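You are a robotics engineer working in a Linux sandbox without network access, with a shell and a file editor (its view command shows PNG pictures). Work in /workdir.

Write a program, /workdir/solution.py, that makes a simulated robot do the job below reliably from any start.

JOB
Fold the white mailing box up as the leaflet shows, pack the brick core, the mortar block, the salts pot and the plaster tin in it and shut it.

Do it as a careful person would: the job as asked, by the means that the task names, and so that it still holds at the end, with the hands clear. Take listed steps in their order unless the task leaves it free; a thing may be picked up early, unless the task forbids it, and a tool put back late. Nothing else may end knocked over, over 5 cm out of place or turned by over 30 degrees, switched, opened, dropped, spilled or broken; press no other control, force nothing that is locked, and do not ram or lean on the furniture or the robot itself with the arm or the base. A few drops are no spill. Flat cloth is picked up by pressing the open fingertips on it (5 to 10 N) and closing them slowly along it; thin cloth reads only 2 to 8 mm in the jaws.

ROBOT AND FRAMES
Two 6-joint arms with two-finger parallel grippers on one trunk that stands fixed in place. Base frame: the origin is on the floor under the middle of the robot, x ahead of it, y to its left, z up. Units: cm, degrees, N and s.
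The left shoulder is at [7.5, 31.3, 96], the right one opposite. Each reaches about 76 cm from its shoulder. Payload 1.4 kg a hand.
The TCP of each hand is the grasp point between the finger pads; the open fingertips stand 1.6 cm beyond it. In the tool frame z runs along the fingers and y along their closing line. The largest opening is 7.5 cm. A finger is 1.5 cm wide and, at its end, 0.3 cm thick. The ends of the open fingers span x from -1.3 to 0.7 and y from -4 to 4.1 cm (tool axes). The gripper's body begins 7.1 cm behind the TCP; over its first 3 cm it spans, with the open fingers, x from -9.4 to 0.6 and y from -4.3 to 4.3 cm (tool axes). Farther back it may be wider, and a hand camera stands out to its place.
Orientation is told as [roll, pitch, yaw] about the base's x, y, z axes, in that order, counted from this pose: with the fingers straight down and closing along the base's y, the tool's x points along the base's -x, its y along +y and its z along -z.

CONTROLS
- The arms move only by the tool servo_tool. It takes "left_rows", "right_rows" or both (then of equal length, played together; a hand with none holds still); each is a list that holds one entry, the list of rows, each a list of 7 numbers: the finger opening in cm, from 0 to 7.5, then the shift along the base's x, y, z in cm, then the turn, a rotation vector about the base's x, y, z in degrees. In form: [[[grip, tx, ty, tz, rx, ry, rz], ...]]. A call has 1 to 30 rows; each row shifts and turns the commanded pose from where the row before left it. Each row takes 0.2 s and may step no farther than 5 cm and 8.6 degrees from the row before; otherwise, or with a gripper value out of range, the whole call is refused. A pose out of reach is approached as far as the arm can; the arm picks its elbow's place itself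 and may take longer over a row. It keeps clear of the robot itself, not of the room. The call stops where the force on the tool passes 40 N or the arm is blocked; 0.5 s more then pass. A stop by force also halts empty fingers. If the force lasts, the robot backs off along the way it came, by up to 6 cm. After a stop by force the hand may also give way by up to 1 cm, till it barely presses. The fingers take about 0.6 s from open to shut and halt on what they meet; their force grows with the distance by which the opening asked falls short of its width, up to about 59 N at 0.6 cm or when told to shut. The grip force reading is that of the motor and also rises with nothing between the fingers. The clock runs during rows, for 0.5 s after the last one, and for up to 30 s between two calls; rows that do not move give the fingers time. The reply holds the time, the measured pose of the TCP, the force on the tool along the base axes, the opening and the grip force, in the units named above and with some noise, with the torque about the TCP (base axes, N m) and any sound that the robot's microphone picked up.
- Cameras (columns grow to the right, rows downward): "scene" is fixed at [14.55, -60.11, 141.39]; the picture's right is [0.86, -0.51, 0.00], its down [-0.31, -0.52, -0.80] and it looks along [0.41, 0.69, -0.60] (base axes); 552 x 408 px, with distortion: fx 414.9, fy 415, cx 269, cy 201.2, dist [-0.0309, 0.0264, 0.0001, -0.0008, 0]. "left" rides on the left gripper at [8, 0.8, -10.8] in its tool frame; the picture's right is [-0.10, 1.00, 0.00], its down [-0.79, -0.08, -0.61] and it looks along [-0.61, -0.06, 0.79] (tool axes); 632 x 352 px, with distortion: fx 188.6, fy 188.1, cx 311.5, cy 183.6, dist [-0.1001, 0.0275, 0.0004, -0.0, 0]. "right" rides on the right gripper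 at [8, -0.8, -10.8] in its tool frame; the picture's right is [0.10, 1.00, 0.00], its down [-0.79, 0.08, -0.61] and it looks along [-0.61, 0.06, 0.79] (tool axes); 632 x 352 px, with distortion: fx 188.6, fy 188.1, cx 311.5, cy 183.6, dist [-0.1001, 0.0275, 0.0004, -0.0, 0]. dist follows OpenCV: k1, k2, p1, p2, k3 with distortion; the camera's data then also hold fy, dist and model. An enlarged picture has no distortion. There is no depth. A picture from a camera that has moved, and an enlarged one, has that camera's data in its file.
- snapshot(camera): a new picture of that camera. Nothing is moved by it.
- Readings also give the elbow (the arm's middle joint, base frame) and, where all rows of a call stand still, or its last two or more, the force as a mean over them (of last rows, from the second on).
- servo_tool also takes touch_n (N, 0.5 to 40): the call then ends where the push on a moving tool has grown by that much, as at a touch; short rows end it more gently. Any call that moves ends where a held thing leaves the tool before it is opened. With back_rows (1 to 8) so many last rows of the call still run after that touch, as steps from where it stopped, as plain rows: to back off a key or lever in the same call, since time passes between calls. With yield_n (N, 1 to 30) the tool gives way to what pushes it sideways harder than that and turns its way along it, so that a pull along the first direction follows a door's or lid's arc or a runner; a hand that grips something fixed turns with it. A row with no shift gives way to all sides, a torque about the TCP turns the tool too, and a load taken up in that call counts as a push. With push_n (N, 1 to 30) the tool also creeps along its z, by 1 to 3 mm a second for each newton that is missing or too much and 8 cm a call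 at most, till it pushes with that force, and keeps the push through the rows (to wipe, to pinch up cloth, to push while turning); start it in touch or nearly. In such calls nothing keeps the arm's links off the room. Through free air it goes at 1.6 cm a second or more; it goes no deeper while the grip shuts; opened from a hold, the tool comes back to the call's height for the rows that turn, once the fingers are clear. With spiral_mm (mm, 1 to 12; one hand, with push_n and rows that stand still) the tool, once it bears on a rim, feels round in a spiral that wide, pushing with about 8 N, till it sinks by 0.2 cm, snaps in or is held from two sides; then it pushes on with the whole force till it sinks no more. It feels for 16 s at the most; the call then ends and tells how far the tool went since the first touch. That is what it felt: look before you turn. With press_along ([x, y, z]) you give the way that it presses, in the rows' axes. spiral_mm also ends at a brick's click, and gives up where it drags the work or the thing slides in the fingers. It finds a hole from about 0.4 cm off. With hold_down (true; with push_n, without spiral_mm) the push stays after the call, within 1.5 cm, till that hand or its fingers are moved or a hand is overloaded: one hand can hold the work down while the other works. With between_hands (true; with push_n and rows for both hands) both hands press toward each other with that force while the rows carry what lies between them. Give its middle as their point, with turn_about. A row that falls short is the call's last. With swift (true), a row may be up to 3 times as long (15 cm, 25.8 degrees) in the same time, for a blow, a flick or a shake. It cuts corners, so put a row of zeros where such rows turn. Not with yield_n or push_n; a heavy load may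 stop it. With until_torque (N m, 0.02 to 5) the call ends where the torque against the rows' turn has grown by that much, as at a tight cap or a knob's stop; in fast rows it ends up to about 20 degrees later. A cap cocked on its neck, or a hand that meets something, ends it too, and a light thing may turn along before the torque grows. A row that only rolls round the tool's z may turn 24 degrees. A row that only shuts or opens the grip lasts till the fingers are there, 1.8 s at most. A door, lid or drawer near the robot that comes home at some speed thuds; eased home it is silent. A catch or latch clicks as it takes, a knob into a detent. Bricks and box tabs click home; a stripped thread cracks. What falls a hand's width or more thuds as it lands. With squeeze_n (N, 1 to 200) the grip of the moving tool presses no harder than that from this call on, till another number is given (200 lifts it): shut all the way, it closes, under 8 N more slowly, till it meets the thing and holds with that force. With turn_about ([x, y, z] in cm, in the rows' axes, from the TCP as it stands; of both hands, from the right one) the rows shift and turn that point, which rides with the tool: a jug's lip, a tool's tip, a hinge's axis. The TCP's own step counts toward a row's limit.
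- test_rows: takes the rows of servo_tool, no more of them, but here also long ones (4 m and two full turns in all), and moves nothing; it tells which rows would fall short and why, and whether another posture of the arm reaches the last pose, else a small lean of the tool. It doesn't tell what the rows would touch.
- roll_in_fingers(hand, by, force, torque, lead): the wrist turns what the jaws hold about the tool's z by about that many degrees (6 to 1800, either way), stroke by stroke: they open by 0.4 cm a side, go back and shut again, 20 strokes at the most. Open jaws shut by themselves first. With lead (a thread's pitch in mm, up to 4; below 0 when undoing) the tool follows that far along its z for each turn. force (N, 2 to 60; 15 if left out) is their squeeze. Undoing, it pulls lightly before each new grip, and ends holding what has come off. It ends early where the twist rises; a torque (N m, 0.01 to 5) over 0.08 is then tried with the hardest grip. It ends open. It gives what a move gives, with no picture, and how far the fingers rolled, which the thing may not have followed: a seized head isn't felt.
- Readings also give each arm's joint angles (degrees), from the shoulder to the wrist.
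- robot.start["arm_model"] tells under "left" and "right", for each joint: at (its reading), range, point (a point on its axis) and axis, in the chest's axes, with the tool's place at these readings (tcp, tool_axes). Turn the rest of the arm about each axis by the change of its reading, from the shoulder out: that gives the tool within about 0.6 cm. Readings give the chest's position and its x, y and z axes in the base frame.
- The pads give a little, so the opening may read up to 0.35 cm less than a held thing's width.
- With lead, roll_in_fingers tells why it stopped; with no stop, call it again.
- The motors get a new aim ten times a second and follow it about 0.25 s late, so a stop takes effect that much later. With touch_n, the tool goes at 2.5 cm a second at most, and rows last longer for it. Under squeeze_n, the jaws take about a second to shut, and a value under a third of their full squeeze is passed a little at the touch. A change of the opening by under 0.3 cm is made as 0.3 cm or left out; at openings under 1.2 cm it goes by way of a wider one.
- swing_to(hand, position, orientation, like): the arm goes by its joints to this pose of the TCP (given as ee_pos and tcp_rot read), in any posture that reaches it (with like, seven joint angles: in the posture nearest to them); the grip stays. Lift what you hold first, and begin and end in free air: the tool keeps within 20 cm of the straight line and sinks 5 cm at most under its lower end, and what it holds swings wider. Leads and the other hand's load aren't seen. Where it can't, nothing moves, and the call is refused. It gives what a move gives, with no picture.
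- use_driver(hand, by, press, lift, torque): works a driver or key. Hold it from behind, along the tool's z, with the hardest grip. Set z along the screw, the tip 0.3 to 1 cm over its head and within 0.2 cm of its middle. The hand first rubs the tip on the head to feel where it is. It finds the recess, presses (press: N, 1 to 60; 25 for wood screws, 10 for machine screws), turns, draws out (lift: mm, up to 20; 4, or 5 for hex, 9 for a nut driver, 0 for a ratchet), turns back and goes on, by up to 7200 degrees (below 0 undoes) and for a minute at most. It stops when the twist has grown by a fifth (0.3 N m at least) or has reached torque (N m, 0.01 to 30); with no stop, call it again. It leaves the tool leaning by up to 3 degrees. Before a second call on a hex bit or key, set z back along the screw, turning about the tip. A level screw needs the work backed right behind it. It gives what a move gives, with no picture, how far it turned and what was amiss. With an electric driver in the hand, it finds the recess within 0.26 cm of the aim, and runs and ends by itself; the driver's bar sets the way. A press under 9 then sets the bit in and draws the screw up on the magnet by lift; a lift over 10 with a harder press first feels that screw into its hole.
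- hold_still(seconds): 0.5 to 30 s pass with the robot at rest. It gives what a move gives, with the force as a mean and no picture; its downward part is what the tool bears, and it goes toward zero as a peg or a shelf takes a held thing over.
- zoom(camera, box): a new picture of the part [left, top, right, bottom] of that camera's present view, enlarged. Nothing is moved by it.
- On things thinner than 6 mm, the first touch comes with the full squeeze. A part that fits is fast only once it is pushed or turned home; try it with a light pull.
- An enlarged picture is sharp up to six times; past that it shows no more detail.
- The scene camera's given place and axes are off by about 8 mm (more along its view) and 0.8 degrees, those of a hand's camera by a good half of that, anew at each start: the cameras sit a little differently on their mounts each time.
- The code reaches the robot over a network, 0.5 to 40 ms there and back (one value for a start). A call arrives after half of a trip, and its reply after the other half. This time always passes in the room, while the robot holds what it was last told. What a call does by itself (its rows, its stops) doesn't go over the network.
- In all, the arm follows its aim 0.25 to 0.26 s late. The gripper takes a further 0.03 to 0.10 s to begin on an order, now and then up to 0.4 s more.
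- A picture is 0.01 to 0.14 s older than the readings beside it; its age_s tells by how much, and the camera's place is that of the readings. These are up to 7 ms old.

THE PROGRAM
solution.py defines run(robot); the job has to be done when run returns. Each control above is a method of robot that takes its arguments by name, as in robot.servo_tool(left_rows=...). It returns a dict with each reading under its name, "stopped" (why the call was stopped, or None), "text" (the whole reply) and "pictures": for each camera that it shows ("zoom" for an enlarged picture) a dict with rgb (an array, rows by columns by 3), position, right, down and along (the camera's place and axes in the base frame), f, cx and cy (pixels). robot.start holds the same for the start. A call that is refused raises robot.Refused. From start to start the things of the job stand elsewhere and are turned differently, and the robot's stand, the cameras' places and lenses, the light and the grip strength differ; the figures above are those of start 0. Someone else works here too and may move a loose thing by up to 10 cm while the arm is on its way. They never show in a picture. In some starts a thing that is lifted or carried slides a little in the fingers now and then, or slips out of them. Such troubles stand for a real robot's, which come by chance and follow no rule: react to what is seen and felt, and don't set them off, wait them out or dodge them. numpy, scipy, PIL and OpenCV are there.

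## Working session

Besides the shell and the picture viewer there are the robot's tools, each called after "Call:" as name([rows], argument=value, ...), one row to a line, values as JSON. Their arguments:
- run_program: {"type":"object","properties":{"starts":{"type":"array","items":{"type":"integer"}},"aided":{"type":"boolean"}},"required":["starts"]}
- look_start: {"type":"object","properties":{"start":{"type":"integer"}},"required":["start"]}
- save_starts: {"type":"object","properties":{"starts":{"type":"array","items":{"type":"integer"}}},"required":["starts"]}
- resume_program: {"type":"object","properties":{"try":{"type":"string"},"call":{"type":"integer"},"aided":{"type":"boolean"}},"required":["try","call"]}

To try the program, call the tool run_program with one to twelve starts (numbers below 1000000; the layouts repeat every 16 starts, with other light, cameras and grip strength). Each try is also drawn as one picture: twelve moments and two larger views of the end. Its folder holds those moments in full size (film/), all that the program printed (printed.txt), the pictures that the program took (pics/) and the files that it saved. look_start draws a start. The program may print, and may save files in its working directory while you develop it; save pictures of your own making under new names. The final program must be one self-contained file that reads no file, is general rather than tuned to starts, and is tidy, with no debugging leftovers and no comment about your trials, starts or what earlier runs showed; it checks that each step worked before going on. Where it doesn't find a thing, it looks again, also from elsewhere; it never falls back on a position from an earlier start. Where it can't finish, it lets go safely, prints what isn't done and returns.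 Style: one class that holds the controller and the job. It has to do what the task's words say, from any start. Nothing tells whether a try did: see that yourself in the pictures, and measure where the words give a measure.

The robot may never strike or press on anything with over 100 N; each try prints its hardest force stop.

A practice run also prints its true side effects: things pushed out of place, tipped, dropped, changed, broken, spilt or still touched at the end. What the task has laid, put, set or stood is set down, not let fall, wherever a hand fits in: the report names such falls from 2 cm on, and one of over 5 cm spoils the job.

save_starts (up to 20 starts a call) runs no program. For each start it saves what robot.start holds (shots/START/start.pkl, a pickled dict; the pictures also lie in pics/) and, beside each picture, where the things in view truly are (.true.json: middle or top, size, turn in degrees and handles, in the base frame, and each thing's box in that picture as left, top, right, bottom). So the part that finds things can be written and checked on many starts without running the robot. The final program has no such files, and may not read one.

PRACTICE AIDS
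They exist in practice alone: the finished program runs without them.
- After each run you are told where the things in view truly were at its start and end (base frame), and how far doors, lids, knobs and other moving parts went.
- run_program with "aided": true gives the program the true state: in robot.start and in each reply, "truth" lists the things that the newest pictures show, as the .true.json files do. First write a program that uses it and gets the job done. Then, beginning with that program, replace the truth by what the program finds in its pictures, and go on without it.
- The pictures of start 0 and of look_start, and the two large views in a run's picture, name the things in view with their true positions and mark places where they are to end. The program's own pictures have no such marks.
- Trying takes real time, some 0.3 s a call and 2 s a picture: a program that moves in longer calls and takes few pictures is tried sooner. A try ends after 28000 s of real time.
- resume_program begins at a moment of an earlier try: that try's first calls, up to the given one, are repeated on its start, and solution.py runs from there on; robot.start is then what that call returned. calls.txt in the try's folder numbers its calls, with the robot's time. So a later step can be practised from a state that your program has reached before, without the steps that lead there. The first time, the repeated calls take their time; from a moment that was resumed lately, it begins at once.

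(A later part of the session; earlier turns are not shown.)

```bash
cd /workdir; cat src/b_ctrl.py
```

```text
class BoxPacker:
    """Moves the arms, keeps track of the box and does the job."""

    def __init__(self, robot):
        self.robot = robot
        self.reading = robot.start
        self.random = np.random.default_rng(0)
        self.state = np.zeros(BOX.stop)
        self.state[:44] = ARM_MEAN * 2
        self.state[BOX][:3] = 45, 0, TABLE + HALF
        self.spread = np.diag(np.square(ARM_SPREAD * 2 + [0.8] * 6 + [0.01] * (6 + len(NAMES))))
        self.aim, self.lead, self.now, self.camera_mount = {}, {}, {}, {}
        self.retreat = {hand: [] for hand in HANDS}
        self.held = {hand: None for hand in HANDS}
        self.places, self.headings, self.packed = {}, {}, {}
        self.leaflet, self.table_hue = (np.eye(3), 100 * X), {}
        self.nearest, self.load, self.hold = 0.0, None, None
        self.clicks = 0
        self.tries, self.passed, self.plans = Counter(), set(), {}
        self.elbow_room, self.tried, self.shunned = 0.0, [], []
        for hand in HANDS:
            p, R = self.read_pose(hand)
            eye, view = stated_pose(robot.start["pictures"][hand])
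            self.camera_mount[hand] = R.T @ (eye - p), R.T @ view
            self.take_up(hand, p, R)

    # ------------------------------------------------------------ arm model

    def read_pose(self, hand):
        R = Rotation.from_euler("xyz", self.reading[hand + "_tcp_rot"], degrees=True).as_matrix()
        return np.array(self.reading[hand + "_ee_pos"], float), R @ DOWN

    def read_joints(self, hand):
        return arm_joints(hand, *self.read_pose(hand))

    def joint_error(self, hand, q, errors):
        sag = np.zeros(np.broadcast_shapes(q.shape, errors[..., :6].shape))
        sag[..., 1:5] = errors[..., 12:16] * own_weight(hand, q)
        return errors[..., :6] + sag

    def true_links(self, hand, q, errors=None):
        """Where the links really are when the joints read q."""
        errors = self.state[ARM[hand]] if errors is None else errors
        origins, frames = arm_links(hand, q + self.joint_error(hand, q, errors))[:2]
        tilt = turn(errors[..., None, 9:12])
        return apply(tilt, origins - MOUNT[hand]) + MOUNT[hand] + errors[..., None, 6:9], tilt @ frames

    def true_pose(self, hand, q=None, errors=None):
        origins, frames = self.true_links(hand, self.read_joints(hand) if q is None else q, errors)
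        return origins[..., 3, :], frames[..., 3, :, :]

    def joints_for(self, hand, p, R, force=NONE):
        """The readings at which the tool truly has this pose, and the aim that adds the force."""
        errors = self.state[ARM[hand]]
        untilt = turn(-errors[9:12])
        q = arm_joints(hand, apply(untilt, p - errors[6:9] - MOUNT[hand]) + MOUNT[hand], untilt @ R)
        load = joint_load(hand, q, force)
        q = q - self.joint_error(hand, q - errors[:6], errors) + LINK_GIVE * load
        return q, q + SERVO_GIVE * load

    @staticmethod
    def balls(links, gap, which=slice(None)):
        origins, frames = links[:2]
        local = BALLS[which, 1:4] + times(times(gap, BALLS[which, 5] / 2), Y)
        return origins[..., LINK[which], :] + apply(frames[..., LINK[which], :, :], local)

    # ------------------------------------------------------------ moving

    def call(self, control, **arguments):
        """Use one of the robot's controls, keep its readings and count the tabs that are heard to click home."""
        reply = getattr(self.robot, control)(**arguments)
        self.clicks += reply["text"].count("click")
        if "left_ee_pos" in reply:
            self.reading = reply
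        return reply

    def take_up(self, hand, p, R):
        """Start counting from this commanded pose."""
        self.aim[hand] = p, R
        self.lead[hand] = np.zeros(6)
        gap = min(self.reading[hand + "_finger_gap"], OPEN)
        self.now[hand] = Way(*self.true_pose(hand, arm_joints(hand, p, R)), gap)
        self.retreat[hand] = []

    def play_rows(self, aims, **options):
        """Play (joint aim, opening) rows for one or both hands. Tells what went wrong, if anything."""
        rows, poses = {hand: [] for hand in aims}, {hand: [self.aim[hand]] for hand in aims}
        for i in range(max(map(len, aims.values()))):
            steps = {}
            for hand, wanted in aims.items():
                q, gap = wanted[min(i, len(wanted) - 1)]
                (p0, R0), (p1, R1) = poses[hand][-1], tool_pose(hand, q)
                steps[hand] = float(np.clip(gap, 0, OPEN)), p1 - p0, rotvec(R1 @ R0.T)
            parts = int(max(max(length(d) / 4.95, length(w) / 8.55) for _, d, w in steps.values())) + 1
            for hand, (gap, d, w) in steps.items():
                p, R = poses[hand][-1]
                rows[hand] += [[gap, *(d / parts).tolist(), *(w / parts).tolist()]] * parts
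                poses[hand] += [(p + t * d, turn(w, t) @ R) for t in np.arange(1, parts + 1) / parts]
        for first in range(0, len(rows[hand]), 30):
            self.call("servo_tool", **{hand + "_rows": [each[first:first + 30]] for hand, each in rows.items()}, **options)
            if self.reading["stopped"]:
                self.aim = {hand: self.read_pose(hand) for hand in HANDS}
                return self.reading["stopped"]
            short = re.search(r"\(row (\d+): ([^;)]*)", self.reading["text"])
            last = first + (int(short[1]) if short else 30)
            self.aim.update({hand: each[min(last, len(each) - 1)] for hand, each in poses.items()})
            if short:
                return short[2]
        return None

    def send(self, aims, **options):
        meant = {hand: [(arm_joints(hand, *self.aim[hand]), self.now[hand].gap)] for hand in HANDS}
        trouble = self.play_rows(aims, **options)
        if trouble and "left the tool" in trouble and not any(self.held.values()):
            trouble = self.play_rows({**meant, **{hand: rows[-1:] for hand, rows in aims.items()}}, **options)
        if trouble:
            self.elbow_room += 0.8 * ("other arm" in trouble)
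            self.recover()
            raise Setback(trouble)

    def recover(self):
        """After a stop the commanded poses are in doubt: stop pushing, let go, rise clear and set them anew."""
        self.held = {hand: name if name in SIZES and self.holds(hand) else None for hand, name in self.held.items()}
        gaps = {hand: 0 if self.held[hand] else np.clip(self.reading[hand + "_finger_gap"], 2.5, OPEN) for hand in HANDS}
        self.play_rows({hand: [(self.read_joints(hand), gaps[hand])] * 3 for hand in HANDS})
        for hand in sorted(HANDS, key=lambda hand: -self.read_pose(hand)[0][2]):
            p, R = self.read_pose(hand)
            back = unit(UP - R[:, 2]) * np.clip(TABLE + 16 - p[2], 0, 8)
            self.play_rows({hand: [(arm_joints(hand, p + t * back, R), gaps[hand]) for t in (0.25, 0.5, 0.75, 1)]})
            p, R = self.read_pose(hand)
            try:
                angles = Rotation.from_matrix(R @ DOWN).as_euler("xyz", degrees=True)
                self.call("swing_to", hand=hand, position=p.tolist(), orientation=angles.tolist(),
                          like=list(self.reading[hand + "_joint angles"]))
                self.take_up(hand, p, R)
            except self.robot.Refused:
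                self.take_up(hand, *self.aim[hand])
            self.now[hand] = self.now[hand]._replace(gap=gaps[hand])

    def holds(self, hand):
        return self.reading[hand + "_finger_gap"] > 2

    def with_lead(self, hand, q, aim, gaps):
        """Rows whose aims run ahead of the joints by what friction holds them back."""
        rows = []
        for change, target, gap in zip(np.diff(q, axis=0), aim[1:], gaps[1:]):
            self.lead[hand] = np.clip(self.lead[hand] + 3 * change, -FRICTION, FRICTION)
            rows.append((target + self.lead[hand], gap))
        return rows

    def follow(self, paths, **options):
        """Take each hand through its ways on straight lines."""
        aims = {}
        for hand, ways in paths.items():
            dense = [self.now[hand]]
            for b in ways:
                a = dense[-1]
                w = rotvec(b.R @ a.R.T)
                count = int(max(length(b.p - a.p) / b.step, length(w) / min(2.5 * b.step + 1.5, 7),
                                length(b.force - a.force) / 3, abs(b.gap - a.gap) / (1.2 * b.step))) + 1
                dense += [Way(a.p + t * (b.p - a.p), turn(w, t) @ a.R, a.gap + t * (b.gap - a.gap),
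                              a.force + t * (b.force - a.force)) for t in np.arange(1, count + 1) / count]
            p, R, gaps, force = (np.array([way[i] for way in dense]) for i in range(4))
            aims[hand] = self.with_lead(hand, *self.joints_for(hand, p, R, force), gaps)
            self.now[hand] = ways[-1]
        self.send(aims, **options)

    def miss(self, hand):
        """How far the fingertips are from where they were sent."""
        way, q = self.now[hand], self.read_joints(hand)
        p, R = self.true_pose(hand, q - LINK_GIVE * joint_load(hand, q, way.force))
        return p + TIP * R[:, 2] - way.p - TIP * way.R[:, 2]

    def felt(self, hand):
        """The force with which the fingertips push, from how far the joints trail their aims."""
        q = self.read_joints(hand)
        trail = (arm_joints(hand, *self.aim[hand]) - self.lead[hand] - q) / FRICTION
        per_newton = joint_load(hand, q, np.eye(3)) * SERVO_GIVE / FRICTION
        return np.linalg.lstsq(per_newton.T, trail, rcond=None)[0]

    def bearable(self, hand, way):
        """The way with as much of its force as the hand can give from where it is."""
        shares = np.linspace(1, 0.3, 15)
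        aims = self.joints_for(hand, way.p, way.R, times(shares, way.force))[1]
        lag = length(tool_pose(hand, aims)[0] - self.read_pose(hand)[0])
        return way._replace(force=way.force * shares[np.argmin(np.maximum(lag, MOST_LAG))])

    def settle(self, hand, tolerance=0.12):
        """In free air, nudge the joints that friction has left short."""
        way = self.now[hand]
        q = self.joints_for(hand, way.p, way.R)[0]
        for _ in range(4):
            if length(self.miss(hand)) < tolerance:
                return
            reading = self.read_joints(hand)
            error, strain = q - reading, arm_joints(hand, *self.aim[hand]) - reading
            push = np.sign(error) * np.clip(strain * np.sign(error), 0.8 * FRICTION, 1.8 * FRICTION)
            self.lead[hand] = np.where(np.abs(error) > 0.06, push, 0.5 * strain)
            self.send({hand: [(q + self.lead[hand], way.gap)] * 2})

    def travel(self, hand, way):
        """Go to a pose in free air, by the joints and round whatever is in the way."""
        if not self.held[hand] and self.reading[hand + "_finger_gap"] > self.now[hand].gap + 0.18 and self.reading[hand + "_grip_force"] > 15:
            self.note("snagged", hand, self.reading[hand + "_finger_gap"], self.reading[hand + "_grip_force"])
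            self.withdraw(hand)
        start = self.joints_for(hand, self.now[hand].p, self.now[hand].R)[0]
        goal = self.joints_for(hand, way.p, way.R)[0]
        gaps = self.now[hand].gap, way.gap
        t = np.linspace(0, 1, 20)

        def route(bends, t):
            bulges = np.stack([np.sin(np.pi * t) ** 0.8 * (1 - t), np.sin(np.pi * t) ** 0.8 * t], -1)
            return start + times(t, goal - start) + 2 * np.nan_to_num(bulges) @ bends

        def cost(a):
            bends = np.stack(list(a.values()), -1).reshape(-1, 2, 6)
            q = route(bends, t)
            strain, balls = self.strain(hand, q, q, np.interp(t, (0, 1), gaps), [way._replace(box=None, touch=())])
            excess = sum(np.maximum(part - np.interp(t, (0, 0.2, 0.8, 1), (part[0, 0], 0, 0, part[0, -1])), 0)
                         for part in (strain, self.crowding(balls, self.present_balls(OTHER[hand]))))
            return excess.max(1) + 0.002 * length(bends).sum(1)

        ranges = {(i, j): (-r, r) for i in range(2) for j, r in enumerate((25, 35, 35, 40, 40, 30))}
        best = {name: np.zeros(1) for name in ranges}
        if cost(best)[0] > 0.45:
            shrunk = self.random.normal(size=(150, 12)) * np.linspace(0, 15, 150)[:, None]
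            worst, best = self.search(cost, ranges, 150, seeds=shrunk)
            if worst > 1.6:
                raise Setback("no free way for the %s hand" % hand)
        bends = np.reshape(list(best.values()), (2, 6))
        fine = np.linspace(0, 1, 60)
        p, R = tool_pose(hand, route(bends, fine))
        rows = np.maximum(length(np.diff(p, axis=0)) / 4.2, length(rotvec(R[1:] @ inverse(R[:-1]))) / 7.5)
        done = np.append(0, np.cumsum(rows + 1e-6))
        count = int(done[-1]) + 1
        marks = np.append(np.arange(count) / count, 1 - np.array([0.45, 0.15, 0]) / count) * done[-1]
        t = np.interp(marks, done, fine)
        q = route(bends, t)
        self.now[hand] = way
        self.send({hand: self.with_lead(hand, q, q, np.interp(t, (0, 1), gaps))},
                  squeeze_n=GENTLE if self.held[hand] in SIZES else FULL)

    # ------------------------------------------------------------ planning

    @property
    def box(self):
        return self.state[BOX]

    def folded(self, **angles):
        """The state of the box with some creases at other angles."""
        box = self.box.copy()
        for name, angle in angles.items():
            box[CREASE[name]] = angle
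        return box

    def present_balls(self, hand):
        way = self.now[hand]
        q, aim = self.joints_for(hand, way.p, way.R, way.force)
        return np.stack([self.balls(links, way.gap, BULK)
                         for links in (self.true_links(hand, q), arm_links(hand, aim))])[:, None, None]

    def crowding(self, a, b):
        """How close the arms come, truly and as the controller sees them."""
        a, b = a.astype(np.float32), b.astype(np.float32)
        square = dot(a, a)[..., :, None] + dot(b, b)[..., None, :] - 2 * a @ inverse(b)
        radius = RADIUS[BULK].astype(np.float32)
        gap = (np.sqrt(np.abs(square)) - radius - radius[:, None]).min((0, -2, -1)) - self.elbow_room
        return unease((gap - 1.2) / 1.2) + 3 * np.clip(1.6 - gap, 0, 2)

    def samples(self):
        """The middle of each sample whose place is known."""
        inside = {name: self.on_card("base", *spot) + 1.4 * UP for name, spot in self.packed.items()}
        return {**self.places, **inside}

    def leaflet_room(self, points):
        """How far points are from the leaflet, which leans back from its foot."""
        behind, aside, height = np.moveaxis((points - self.leaflet[1]) @ self.leaflet[0], -1, 0)
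        lean, width, top = LEAFLET
        beyond = np.array([lean / top * height - behind - 0.5, np.abs(aside) - width - 0.5, height - top])
        return np.sqrt((np.maximum(beyond, 0) ** 2).sum(0)) + np.minimum(beyond.max(0), 0)

    def strain(self, hand, q, aim, gap, ways, slide=None):
        """For each candidate and way, how near the arm comes to its limits and to the things."""
        balls = self.balls(self.true_links(hand, q), gap)
        commanded = arm_links(hand, aim)
        aimed = self.balls(commanded, gap, BULK)
        radius = RADIUS + 2.8 * (FROM_TIP < 1) * (self.held[hand] in SIZES)
        margin, scale = 0.15 + 0.05 * FROM_TIP, 0.25 + 0.05 * FROM_TIP
        z = balls[..., 2]
        play = np.minimum(np.minimum(aim, q) - LOWEST, HIGHEST - np.maximum(aim, q)).min(-1)
        total = unease(play / 4 - 0.3) + 4 * np.clip(1.5 - play, 0, 3)
        total += unease((MOST_LAG - length(commanded[0][..., 3, :] - tool_pose(hand, q)[0])) / 1.5)
        total += unease((trunk_room(aimed) - RADIUS[BULK]).min(-1) / 1.2 - 1)
        total += unease(((z - TABLE - RADIUS - margin) / scale)[..., FROM_TIP > 1.5].min(-1))
        total += unease(((self.leaflet_room(balls) - radius - margin) / scale).min(-1) - 0.5)
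        for name, place in self.samples().items():
            beside = np.maximum(length(balls[..., :2] - place[:2]) - 2.6, 0)
            room = (np.hypot(beside, np.maximum(z - place[2] - 1.5, 0)) - radius - margin) / scale
            total += unease(room.min(-1)) * [name not in way.touch for way in ways]
        near = LINK > 0
        points = balls[..., near, :]
        if slide:
            points = (points - slide[1][:, None, None]) @ slide[0][:, None]
        for i, way in enumerate(ways):
            column = slice(None) if len(ways) == 1 else slice(i, i + 1)
            R, origin = box_frames(self.box if way.box is None else way.box)
            slack = 9.0
            for k in CARD:
                low, high = BOUNDS[k]
                if R[k][2, 2] > 0.995 and origin[k][2] < TABLE + 1:
                    continue
                local = (points[:, column] - origin[k]) @ R[k]
                room = (length(local - np.clip(local, low, high)) - (radius + margin)[near]) / scale[near]
                if NAMES[k] in way.touch:
                    room = room[..., FROM_TIP[near] > 5 + (NAMES[k] in ("top", "inner", "front"))]
                slack = np.minimum(slack, room.min(-1))
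            total[:, column] += unease(slack)
        return total, np.stack([balls[..., BULK, :], aimed])

    def judge(self, hand, ways, count, slide=None):
        p, R, gap, force = (np.stack([np.broadcast_to(way[i], (count,) + shape) for way in ways], 1)
                            for i, shape in enumerate([(3,), (3, 3), (), (3,)]))
        if slide:
            fixed = np.array([[way.fixed] for way in ways])
            turned, offset = np.where(fixed[..., None], np.eye(3), slide[0][:, None]), slide[1][:, None] * ~fixed
            p, R, force = apply(turned, p) + offset, turned @ R, apply(turned, force)
        strain, balls = self.strain(hand, *self.joints_for(hand, p, R, force), gap, ways, slide)
        return strain.max(1), balls

    def card_strain(self, box, slide):
        """How near the card comes to the robot and the leaflet, and how far it would push the loose samples."""
        points = edges_of(box)[::3] @ inverse(slide[0]) + slide[1][:, None]
        total = unease(2 * trunk_room(points).min(-1) - 2) + unease(2 * self.leaflet_room(points).min(-1))
        for place in self.places.values():
            total += 0.5 * unease(length(points - place).min(-1) - 2.6)
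        return total

    def search(self, cost, ranges, count, rounds=5, seeds=(), finest=0.27):
        """The cheapest setting of some parameters, by sampling ever closer round the best ones."""
        low, high = np.array(list(ranges.values()), float).T
        tried = self.random.uniform(low, high, (count, len(low)))
        tried[:len(seeds)] = np.reshape(seeds, (-1, len(low)))
        costs = cost(dict(zip(ranges, tried.T)))
        for i in range(rounds - 1):
            keep = np.argsort(costs)[:max(4, int(24 * 0.1 ** (i / (rounds - 2))))]
            parents = tried[self.random.choice(keep, count)]
            scatter = (high - low) * 0.16 * finest ** (i / (rounds - 2))
            fresh = np.clip(parents + self.random.normal(size=parents.shape) * scatter, low, high)
            tried = np.vstack([tried[keep], fresh])
            costs = np.append(costs[keep], cost(dict(zip(ranges, fresh.T))))
        return costs.min(), dict(zip(ranges, tried[costs.argmin()]))

    def choose(self, roles, may_slide=False, like=None, count=200):
        """The best plan for {hand: (build, ranges)}. build(settings) gives the ways and a dislike for them."""
        def own(settings, owner):
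            return {name: value for (whose, name), value in settings.items() if whose == owner}

        def cost(settings):
            size = len(next(iter(settings.values())))
            total, balls, boxes, moving, slide = 0, [], [self.box], [], None
            if may_slide:
                a = own(settings, "box")
                shift = vec(a["x"], a["y"], 0)
                slide = slid(self.box, shift, a["turn"])
                total = dot(shift, shift) / 200 + (a["turn"] / 35) ** 2
                total = total + self.card_strain(self.box, slid(self.box, shift / 2, a["turn"] / 2))
            for old in self.shunned:
                if set(old) <= set(ranges):
                    apart = np.mean([((settings[key] - old[key]) / (np.ptp(ranges[key]) + 1e-3)) ** 2 for key in old], 0)
                    total = total + 2 * np.exp(-apart / 0.03)
            for hand, (build, _) in roles.items():
                ways, dislike = build(own(settings, hand))
                if len(ways) > 18:
                    ways = ways[:4] + [ways[i] for i in np.linspace(5, len(ways) - 3, 13).round().astype(int)] + ways[-1:]
                still = len(ways) < 5 and len(balls) > 0
                swept = [ways[-1]._replace(box=box) for box in moving[2:-2:2]] if still else []
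                strain, filled = self.judge(hand, ways + swept, size, slide)
                total = total + strain + dislike
                balls.append(filled[:, :, :len(ways)])
                moving = [way.box for way in ways if way.box is not None]
                boxes += moving[::-3]
            if len(balls) == 2:
                worker, helper = balls
                if not still:
                    total = total + self.crowding(worker, helper).max(1)
                else:
                    total = total + np.maximum(self.crowding(worker, helper[:, :, -1:]).max(1),
                                               self.crowding(worker[:, :, -1:], helper).max(1))
            return total + np.max([self.card_strain(box, slide or slid(box, NONE, [0])) for box in boxes], 0)

        ranges = {(hand, name): span for hand, (_, spans) in roles.items() for name, span in spans.items()}
        if may_slide:
            ranges.update({("box", "x"): (max(self.nearest - self.box[0], -12), 12), ("box", "y"): (-14, 14),
                           ("box", "turn"): (-40, 40)})
        seeds = [[like.settings.get(hand, {}).get(name, 0) for hand, name in ranges]] if like else ()
        worst, best = self.search(cost, ranges, count, 9 if may_slide else 5, seeds)
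        return Plan(worst, roles, {hand: own(best, hand) for hand in roles}, own(best, "box"))
```

```bash
cd /workdir; cat src/e_job.py
```

```text
    # ------------------------------------------------------------ carrying them out

    def note(self, *a):
        pass

    def park(self, hand):
        """Take the arm aside, and farther if it is the one that stands in front of the scene camera."""
        side = np.sign(MOUNT[hand][1])
        R = turn(UP, side * (75 if side * self.robot.start["pictures"]["scene"]["position"][1] > 0 else 22))
        place = MOUNT[hand] + R @ (23, 0, 4)
        if length(place - self.now[hand].p) > 0.5:
            self.travel(hand, Way(place, R @ DOWN, self.now[hand].gap))

    def let_go(self):
        for hand in HANDS:
            ways, self.retreat[hand] = self.retreat[hand], []
            if ways:
                with suppress(Setback):
                    self.follow({hand: ways})

    def approach(self, hand, ways):
        """Go to the first of these ways, with the other hand clear of all of them."""
        other = OTHER[hand]
        idle = [self.now[other]._replace(box=way.box, touch=()) for way in ways]
        if not self.retreat[other] and (self.judge(other, idle, 1)[0] > 1.5 or self.crowding(
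                self.judge(hand, ways, 1)[1], self.present_balls(other)).max() > 0.5):
            self.park(other)
        self.travel(hand, ways[0])

    @staticmethod
    def ways(plan, hand):
        return plan.roles[hand][0](plan.settings[hand])[0]

    def best_plan(self, works, help=None, may_slide=False):
        plans = [self.choose({hand: work, **({OTHER[hand]: help} if help else {})}, may_slide)
                 for work in works for hand in HANDS]
        plans.sort(key=lambda plan: plan.cost)
        if plans[0].cost > 6 and not may_slide:
            plans = [self.choose(plan.roles, like=plan, count=800) for plan in plans[:2] if plan.cost < 60] or plans
        return min(plans, key=lambda plan: plan.cost)

    def arrange(self, works, help=None, may_slide=True):
        """Plan a step. Where it is awkward, first slide the box to a better place."""
        plan = self.best_plan(works, help)
        self.note("plan", plan)
        if may_slide and plan.cost > 4.5 and self.handles():
            elsewhere = self.best_plan(works, help, True)
            self.note("else", elsewhere)
            if elsewhere.cost < plan.cost - 1.5:
                self.slide(*elsewhere.slide.values())
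                plan = self.choose(elsewhere.roles, like=elsewhere)
                self.note("then", plan)
        if plan.cost > 15:
            raise Setback("the hands can't get there")
        self.tried.append({(hand, name): value for hand, each in plan.settings.items() for name, value in each.items()})
        return plan

    def press(self, holder, ways):
        """Hold the box down till let_go, as hard as the force reading allows."""
        force = ways[-1].force
        self.follow({holder: ways[1:-1] + [ways[-1]._replace(force=0.6 * force)]})
        spare = FIRM - length(np.array(self.reading[holder + "_wrist_force"]))
        self.follow({holder: [ways[-1]._replace(force=force * min(1, 0.6 + spare / length(force)))]})
        self.retreat[holder] = [ways[1]._replace(step=0.2 if ways[1].gap > 5 else 1), ways[0]]
        self.doubt(0.2, 0.5)

    def team_up(self, works, hold=None, may_slide=True):
        """Have one hand hold the box, if need be, and the other wait over its work. Gives that hand and its ways."""
        plan = self.arrange(works, hold, may_slide)
        hand = next(iter(plan.roles))
        if hold:
            holder = OTHER[hand]
            self.approach(holder, self.ways(plan, holder))
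            self.look((holder,))
            self.hold = self.ways(plan, holder)
            self.press(holder, self.hold)
        self.approach(hand, self.ways(plan, hand))
        self.look()
        return hand, self.ways(plan, hand)

    def touch_on(self, hand, ways):
        """All ways begin with a hover, a place close by the work and the first touch."""
        self.follow({hand: ways[1:2]})
        self.settle(hand)
        self.follow({hand: ways[2:3]})

    def leave(self, hand, ways, dwell=0):
        """A crease that is held for a while springs back less."""
        if dwell:
            self.call("hold_still", seconds=dwell)
        self.follow({hand: ways})
        self.let_go()

    def play(self, hand, ways, *stops, dwell=0):
        """Follow the ways in a few goes."""
        self.touch_on(hand, ways)
        for a, b in zip((3,) + stops, stops + (-2,)):
            self.follow({hand: ways[a:b]})
        self.leave(hand, ways[-2:], dwell)

    def pry(self, hand, ways):
        """Press a fingertip against an edge till it pushes just as meant, then lift without a pause."""
        self.touch_on(hand, ways)
        self.follow({hand: ways[3:4]})
        extra = NONE
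        for _ in range(3):
            self.follow({hand: [self.bearable(hand, ways[4]._replace(force=ways[4].force + extra))]})
            wrong = (self.felt(hand) - ways[4].force) * (1, 1, 0)
            if length(wrong) < 0.6:
                break
            extra = np.clip(extra - wrong, -2.5, 2.5)
        self.follow({hand: [way._replace(force=way.force + extra) for way in ways[5:-2]]})
        self.leave(hand, ways[-2:], 8)

    def bend(self, hand, ways, dwell=0):
        """Follow the ways as hard as it takes."""
        self.touch_on(hand, ways)
        self.push_on({hand: ways[3:-2]})
        self.leave(hand, ways[-2:], dwell)

    def twist(self, hand, ways, peak, dwell):
        """Follow the ways of a pinch, with a pause at one of them."""
        self.touch_on(hand, ways)
        self.held[hand] = "card"
        for way in ways[3:peak + 1]:
            self.follow({hand: [way]})
        if dwell:
            self.call("hold_still", seconds=dwell)
        if ways[peak + 1:-2]:
            self.follow({hand: ways[peak + 1:-2]})
        self.held[hand] = None
        self.leave(hand, ways[-2:])

    def push_on(self, paths):
        """Play the ways one by one, pushing harder where the fingertips fall behind."""
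        extra = {hand: NONE for hand in paths}
        stages = [dict(zip(paths, ways)) for ways in zip(*paths.values())]
        while stages:
            stage = stages.pop(0)
            for _ in range(3):
                self.follow({hand: [self.bearable(hand, way._replace(force=way.force + extra[hand]))]
                             for hand, way in stage.items()})
                worst = 0
                for hand, way in stage.items():
                    short = -self.miss(hand)
                    if dot(short, unit(way.force)) < -0.9 and len(paths) == 1:
                        # The card has given way with a jerk: go on from where that has brought the fingers.
                        tip = way.p + TIP * way.R[:, 2] - short
                        apart = [length(later[hand].p + TIP * later[hand].R[:, 2] - tip) for later in stages]
                        stages = stages[np.argmin(apart):] if stages else []
                        extra[hand] = NONE
                        continue
                    short -= way.loose * np.clip(dot(short, way.loose), -0.3, 0.8)
                    more = 0.85 * extra[hand] + np.clip(short, -1.5, 1.5) * (1.0, 1.0, 3.0)
                    extra[hand] = more * min(1, 1 / (length(more / (5, 5, 16)) + 1e-9))
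                    worst = max(worst, length(short * (1, 1, 1.5)))
                if worst < (0.8 if stages else 0.45):
                    break
            if worst > 2.7 or max(length(np.array(self.reading[hand + "_wrist_force"])) for hand in paths) > FIRM:
                for hand in paths:
                    self.withdraw(hand)
                raise Setback("the card didn't move as it should")

    def withdraw(self, hand):
        """Stop pushing and draw the fingers back."""
        p, R = self.true_pose(hand)
        gap = self.reading[hand + "_finger_gap"]
        gap = min(gap + 2.5, OPEN) if gap > 0.15 else 0.0
        self.follow({hand: [Way(p, R, gap, step=1), Way(p + 7 * unit(UP - R[:, 2]), R, gap, step=1.5)]})

    # ------------------------------------------------------------ the steps

    def views(self):
        """Pictures of the table, one by one: the scene camera's, and then from the hands held over its parts."""
        yield self.photograph("scene")
        for x, y in ((40, 8), (40, 35), (58, 35)):
            for hand in HANDS:
                with suppress(Setback):
                    self.view(hand, vec(x, y * np.sign(MOUNT[hand][1]), TABLE), (18, 26))
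                    yield self.photograph(hand)

    def view(self, hand, target, heights):
        self.approach(hand, self.ways(self.choose({hand: self.viewing(hand, target, heights)}, count=120), hand))

    def peer(self, panels, attempt):
        """Hold a hand's camera over some panels and take the other arm out of the way."""
        middle = edges_of(self.box)[panels[EDGE_OWNER]].mean(0)
        hand = HANDS[(attempt + int(middle[1] > 0)) % 2]
        with suppress(Setback):
            self.park(OTHER[hand])
            self.view(hand, middle, (10, 18))

    def calibrate(self, hand):
        """Look at the flat card from varied postures."""
        ways, wrists = [], []
        for _ in range(6):
            family = self.viewing(hand, self.on_card("base", 0, 4), (8, 16), wrists)
            ways += self.ways(self.choose({hand: family}, count=120), hand)
            wrists.append(arm_joints(hand, *ways[-1][:2])[3:])
        for i in np.argsort([wrist[2] for wrist in wrists]):
            with suppress(Setback):
                self.approach(hand, [ways[i]._replace(gap=0.0)])
                self.look((hand,))

    def find_samples(self, names):
        """Look till these samples are found. Gives those that weren't."""
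        for picture in self.views():
            names = [name for name in names if not self.find_sample(picture, name)]
            if not names:
                break
        return names

    def stand_clear(self):
        for hand in HANDS:
            with suppress(Setback):
                self.park(hand)

    def survey(self):
        self.stand_clear()
        for what, find in (("card", self.find_card), ("leaflet", self.find_leaflet)):
            if not any(find(picture) for picture in self.views()):
                raise Unfinished("the %s can't be found" % what)
        for hand in HANDS:
            self.calibrate(hand)
            self.stand_clear()
        self.find_samples(SIZES)

    def doubled(self):
        """Whether the inner wall is down."""
        return self.angle("front") > 75 and self.angle("top") + self.angle("inner") >= 150

    def handles(self, stages=None):
        """The ways in which the box can be taken hold of as it is now."""
        if self.doubled():
            return [self.handling(stages)]
        return [self.towing(side, stages) for side in ("side+", "side-") if self.angle(side) > 55]

    def slide(self, x, y, angle):
        """Shift and turn the box on the table."""
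        goal = self.box[POSE] + (x, y, angle)

        def stages():
            boxes = np.tile(self.box, (5, 1))
            boxes[:, POSE] = np.linspace(self.box[POSE], goal, 5)
            return list(boxes)

        self.twist(*self.team_up(self.handles(stages), may_slide=False), 6, 0)
        self.box[POSE] = goal
        self.doubt(1.5, 4)
        self.check()

    def raise_side(self, side):
        s = PANELS[side].outward[0]
        us = sorted((s, -5.5 * s))
        if self.angle(side) < 13:
            with self.folding(**{side: 25}):
                self.pry(*self.team_up([self.prying(side)], self.pressing(us, (-3.5, 3.5), 25, (2.5 * s, 0))))
        if self.angle(side) >= 13:
            with self.folding(**{side: 89}, **{ear: -22 for ear in EARS[side]}):
                work = self.pushing(side, (-5, 5), 151, 18, 2.0, 1.3)
                self.bend(*self.team_up([work], self.pressing(us, (-3.5, 3.5), 24)), dwell=12)

    def fold_ear(self, ear):
        side = PANELS[ear].parent
        with self.folding(**{ear: 88, side: self.angle(side) - 6}):
            self.bend(*self.team_up([self.poking(ear, 148)], self.pressing((-6, 6), (-6, 6), 15)), dwell=12)

    def square_side(self, side):
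        with self.folding(**{side: 88}):
            self.play(*self.team_up([self.pushing(side, (-5, 5), 95, 18)], self.pressing((-6, 6), (-5, 5), 15)))

    def raise_front(self, front):
        if self.angle(front) < 12:
            with self.folding(front=29):
                self.twist(*self.team_up([self.bowing(side) for side in EARS]), 10, 10)
        if self.angle(front) >= 9:
            with self.folding(front=52, top=self.angle("top") + 2, inner=self.angle("inner") + 1):
                work = self.pushing(front, (-2, 2), 100, 26, 4.5, 4.5)
                self.bend(*self.team_up([work], self.pressing((-3, 3), (0, 4), 19)), dwell=10)

    def rock(self, hand):
        """Rock the fingers that pinch the double wall inwards, which shears the inner wall down into its slots."""
        pinch = self.now[hand]._replace(force=-9 * UP, step=0.5)
        pivot = pinch.p + 0.5 * UP

        def rocked(angle):
            R = turn(self.hinge("front")[1], -angle)
            return pinch._replace(p=pivot + R @ (pinch.p - pivot), R=R @ pinch.R)

        most = min((10, 17, 24), key=lambda angle: self.judge(hand, [rocked(angle)], 1)[0][0] - angle / 10)
        if self.crowding(self.judge(hand, [rocked(most)], 1)[1], self.present_balls(OTHER[hand])).max() > 0.5:
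            self.park(OTHER[hand])
        for angle in (0, most / 2, most):
            if self.clicks < 2 and self.reading[hand + "_finger_gap"] < 1.25:
                self.follow({hand: [rocked(angle)] * 2}, squeeze_n=GENTLE)
                self.note("rock", angle, self.reading[hand + "_finger_gap"], self.reading[hand + "_grip_force"])

    def roll(self, hand, ways):
        """Roll the inner wall over and pinch it. Unless it has clicked home, the box is held down as the fingers leave."""
        self.touch_on(hand, ways)
        self.push_on({hand: ways[3:-3]})
        for _ in range(4):
            self.follow({hand: [ways[-3]._replace(gap=1.9), ways[-3]._replace(gap=0)]})
            self.call("hold_still", seconds=1)
            self.note("gap", self.reading[hand + "_finger_gap"], self.reading[hand + "_grip_force"])
            if self.reading[hand + "_finger_gap"] < 0.95:
                break
        else:
            self.withdraw(hand)
            raise Setback("the inner wall doesn't close")
        if self.clicks < 2:
            self.let_go()
            self.rock(hand)
        if self.clicks < 2:
            self.follow({hand: [ways[-3]._replace(gap=0, force=-3 * UP)]})
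            with suppress(Setback):
                self.travel(OTHER[hand], self.hold[0])
                self.press(OTHER[hand], self.hold)
        self.follow({hand: [self.now[hand]._replace(force=NONE, gap=1.5, step=0.3)]}, squeeze_n=FULL)
        self.leave(hand, ways[-2:])

    def roll_front(self, _):
        sides = {side: self.angle(side) for side in EARS}
        sprung = [dict(sides, front=55, top=top, inner=inner) for top, inner in ((33, 4), (35, 72), (54, 33))]
        with self.folding(*sprung, inner=105, top=75, front=90, **sides):
            if self.doubled():
                self.play(*self.team_up([self.seating()]))
            else:
                self.roll(*self.team_up([self.rolling()], self.pressing((-3, 3), (2, 5), 19)))

    def raise_back(self, back):
        with self.folding(back=31):
            self.twist(*self.team_up([self.handling(lambda: self.tipped(back, 75), -2 * UP)]), 10, 10)

    def fold_wing(self, wing):
        with self.folding(**{wing: 92, "back": self.angle("back"), "flap": self.angle("flap")}):
            works = [self.winging(wing, raised) for raised in (4, 24)]
            self.twist(*self.team_up(works, self.pressing((-6, 6), (-4.5, -1), 15)), 8, 12)

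    def fold_flap(self, flap):
        with self.folding(flap=67, back=self.angle("back")):
            self.twist(*self.team_up([self.flapping(raised) for raised in (-11, 1)], self.clamping()), 8, 10)

    def pick_up(self, name):
        """Go over a sample till it is seen to be where it was thought, and take it."""
        for _ in range(4):
            free = [spot for spot in SPOTS if all(length(spot - other) > 3 for other in self.packed.values())]
            plan = self.arrange([self.carrying(name, spot) for spot in free])
            hand = next(iter(plan.roles))
            self.approach(hand, self.ways(plan, hand))
            planned = self.places.pop(name)
            if not any(self.find_sample(self.photograph(camera), name, planned, (12, 12))
                       for camera in (hand, OTHER[hand], "scene")):
                raise Setback("the %s isn't there" % name)
            if length(self.places[name] - planned) < 2:
                break
        else:
            raise Setback("the %s keeps moving" % name)
        middle = self.ways(plan, hand)[6].p
        spot = min(free, key=lambda spot: length(self.on_card("base", *spot) - middle))
        self.load = self.choose({hand: self.carrying(name, spot)}, like=plan)
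        ways = self.ways(self.load, hand)
        self.travel(hand, ways[0])
        self.settle(hand, 0.25)
        self.follow({hand: ways[1:2]})
        self.settle(hand, 0.25)
        self.follow({hand: ways[2:3]}, squeeze_n=GENTLE)
        del self.places[name]
        if abs(self.reading[hand + "_finger_gap"] - SIZES[name][0]) > 1:
            self.follow({hand: ways[1::-1]}, squeeze_n=FULL)
            raise Setback("the %s isn't in the fingers as it should be" % name)
        self.held[hand] = name
        self.follow({hand: ways[3:4]})

    def on_floor(self, point):
        """A point's u and v on the floor of the box."""
        return ((point - self.box[:3]) @ turn(UP, self.box[5]))[..., :2]

    def pack(self, name):
        if name not in self.held.values():
            if name not in self.places and self.find_samples([name]):
                raise Setback("the %s can't be found" % name)
            if (np.abs(self.on_floor(self.places[name]) - (0, 1)) < (6.6, 3.3)).all():
                self.packed[name] = self.on_floor(self.places.pop(name))
                return
            self.pick_up(name)
        hand = next(iter(self.load.roles))
        self.travel(hand, self.ways(self.load, hand)[4])
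        self.doubt(0.5, 2)
        self.look()
        ways = self.ways(self.load, hand)
        self.follow({hand: [way._replace(gap=0) for way in ways[4:7]]})
        still_held, self.held[hand] = self.holds(hand), None
        self.follow({hand: [ways[6]._replace(force=NONE, step=1)]}, squeeze_n=FULL)
        self.follow({hand: ways[7:]})
        if still_held:
            self.packed[name] = self.on_floor(ways[6].p)
        self.check()

    def close_lid(self, plan):
        hand, other = plan.roles
        self.approach(other, self.ways(plan, other))
        self.travel(hand, self.ways(plan, hand)[0])
        self.look()
        ways = {each: self.ways(plan, each) for each in HANDS}
        for each in (other, hand):
            self.touch_on(each, ways[each])
        self.push_on({hand: ways[hand][3:12]})
        self.follow({hand: ways[hand][12:15]})
        self.follow({other: ways[other][12:14]})
        self.settle(other)
        self.push_on({each: ways[each][14:-2] for each in HANDS})
        self.leave(hand, ways[hand][-2:], 8)
        self.leave(other, ways[other][-2:])

    def shut(self, _):
        with self.folding(lid=93, back=88, flap=86):
            self.close_lid(self.arrange([self.closing()], self.tucking()))

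    # ------------------------------------------------------------ the job

    def steps_left(self):
        """The steps of the leaflet that are still to be done or have come undone, each with what it is done to."""
        def add_folds(step, names, good, enough):
            """A fold that was good when its turn came, or has been tried twice, only needs to be good enough."""
            if not steps:
                self.passed |= {(step, name) for name in names if self.angle(name) >= good or self.tries[step, name] >= 2}
            steps.extend((step, name) for name in names if self.angle(name) < (enough if (step, name) in self.passed else good))

        if self.angle("back") + self.angle("lid") > 170:
            return []
        steps = []
        if not self.doubled():
            sides = sorted(EARS, key=lambda side: abs(self.hinge(side)[0][0] - 37))
            add_folds("raise_side", [side for side in sides if max(map(self.angle, EARS[side])) < 45], 80, 70)
            add_folds("fold_ear", EARS["side+"] + EARS["side-"], 78, 68)
            add_folds("square_side", [side for side in sides if self.tries["square_side", side] < 5], 84, 80)
            add_folds("raise_front", ["front"], 40, 30)
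        if self.clicks < 2 and not (self.doubled() and self.tries["roll_front", "inner"] > 6):
            steps += [("roll_front", "inner")]
        add_folds("raise_back", ["back"], 22, 15)
        add_folds("fold_wing", ["wing+", "wing-"], 85, 80)
        add_folds("fold_flap", ["flap"], 56, 48)
        return steps + [("pack", name) for name in SIZES if name not in self.packed] + [("shut", "lid")]

    def attempt(self, step, name):
        """Try a step in a way that hasn't been tried before."""
        self.tries[step, name] += 1
        if self.tries[step, name] > 10:
            raise Unfinished("ten tries at a step have failed")
        self.note("try", step, name)
        self.elbow_room *= self.tries[step, name] > 1
        self.tried = self.plans.setdefault((step, name), [])
        self.shunned = list(self.tried)
        try:
            getattr(self, step)(name)
        except Setback as setback:
            self.note("setback", setback)
            self.let_go()
            self.check()

    def give_up(self):
        """Put back a sample that is still in the fingers, and take the hands away."""
        self.let_go()
        for hand in HANDS:
            if self.held[hand] in SIZES:
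                ways = self.ways(self.load, hand)
                with suppress(Setback):
                    self.travel(hand, ways[3])
                    self.follow({hand: [ways[2]._replace(step=1)] + ways[1::-1]})
                self.held[hand] = None

    def do_job(self):
        try:
            self.survey()
            while self.steps_left():
                self.attempt(*self.steps_left()[0])
                if not self.steps_left():
                    self.stand_clear()
                    self.check({"lid": 93, "back": 88})
        except (Unfinished, self.robot.Refused) as reason:
            left = ", ".join("%s (%s)" % (step.replace("_", " "), name) for step, name in self.steps_left())
            print("Stopped, since %s. Not done: %s." % (reason, left))
            self.give_up()
        self.stand_clear()


def run(robot):
    BoxPacker(robot).do_job()
```

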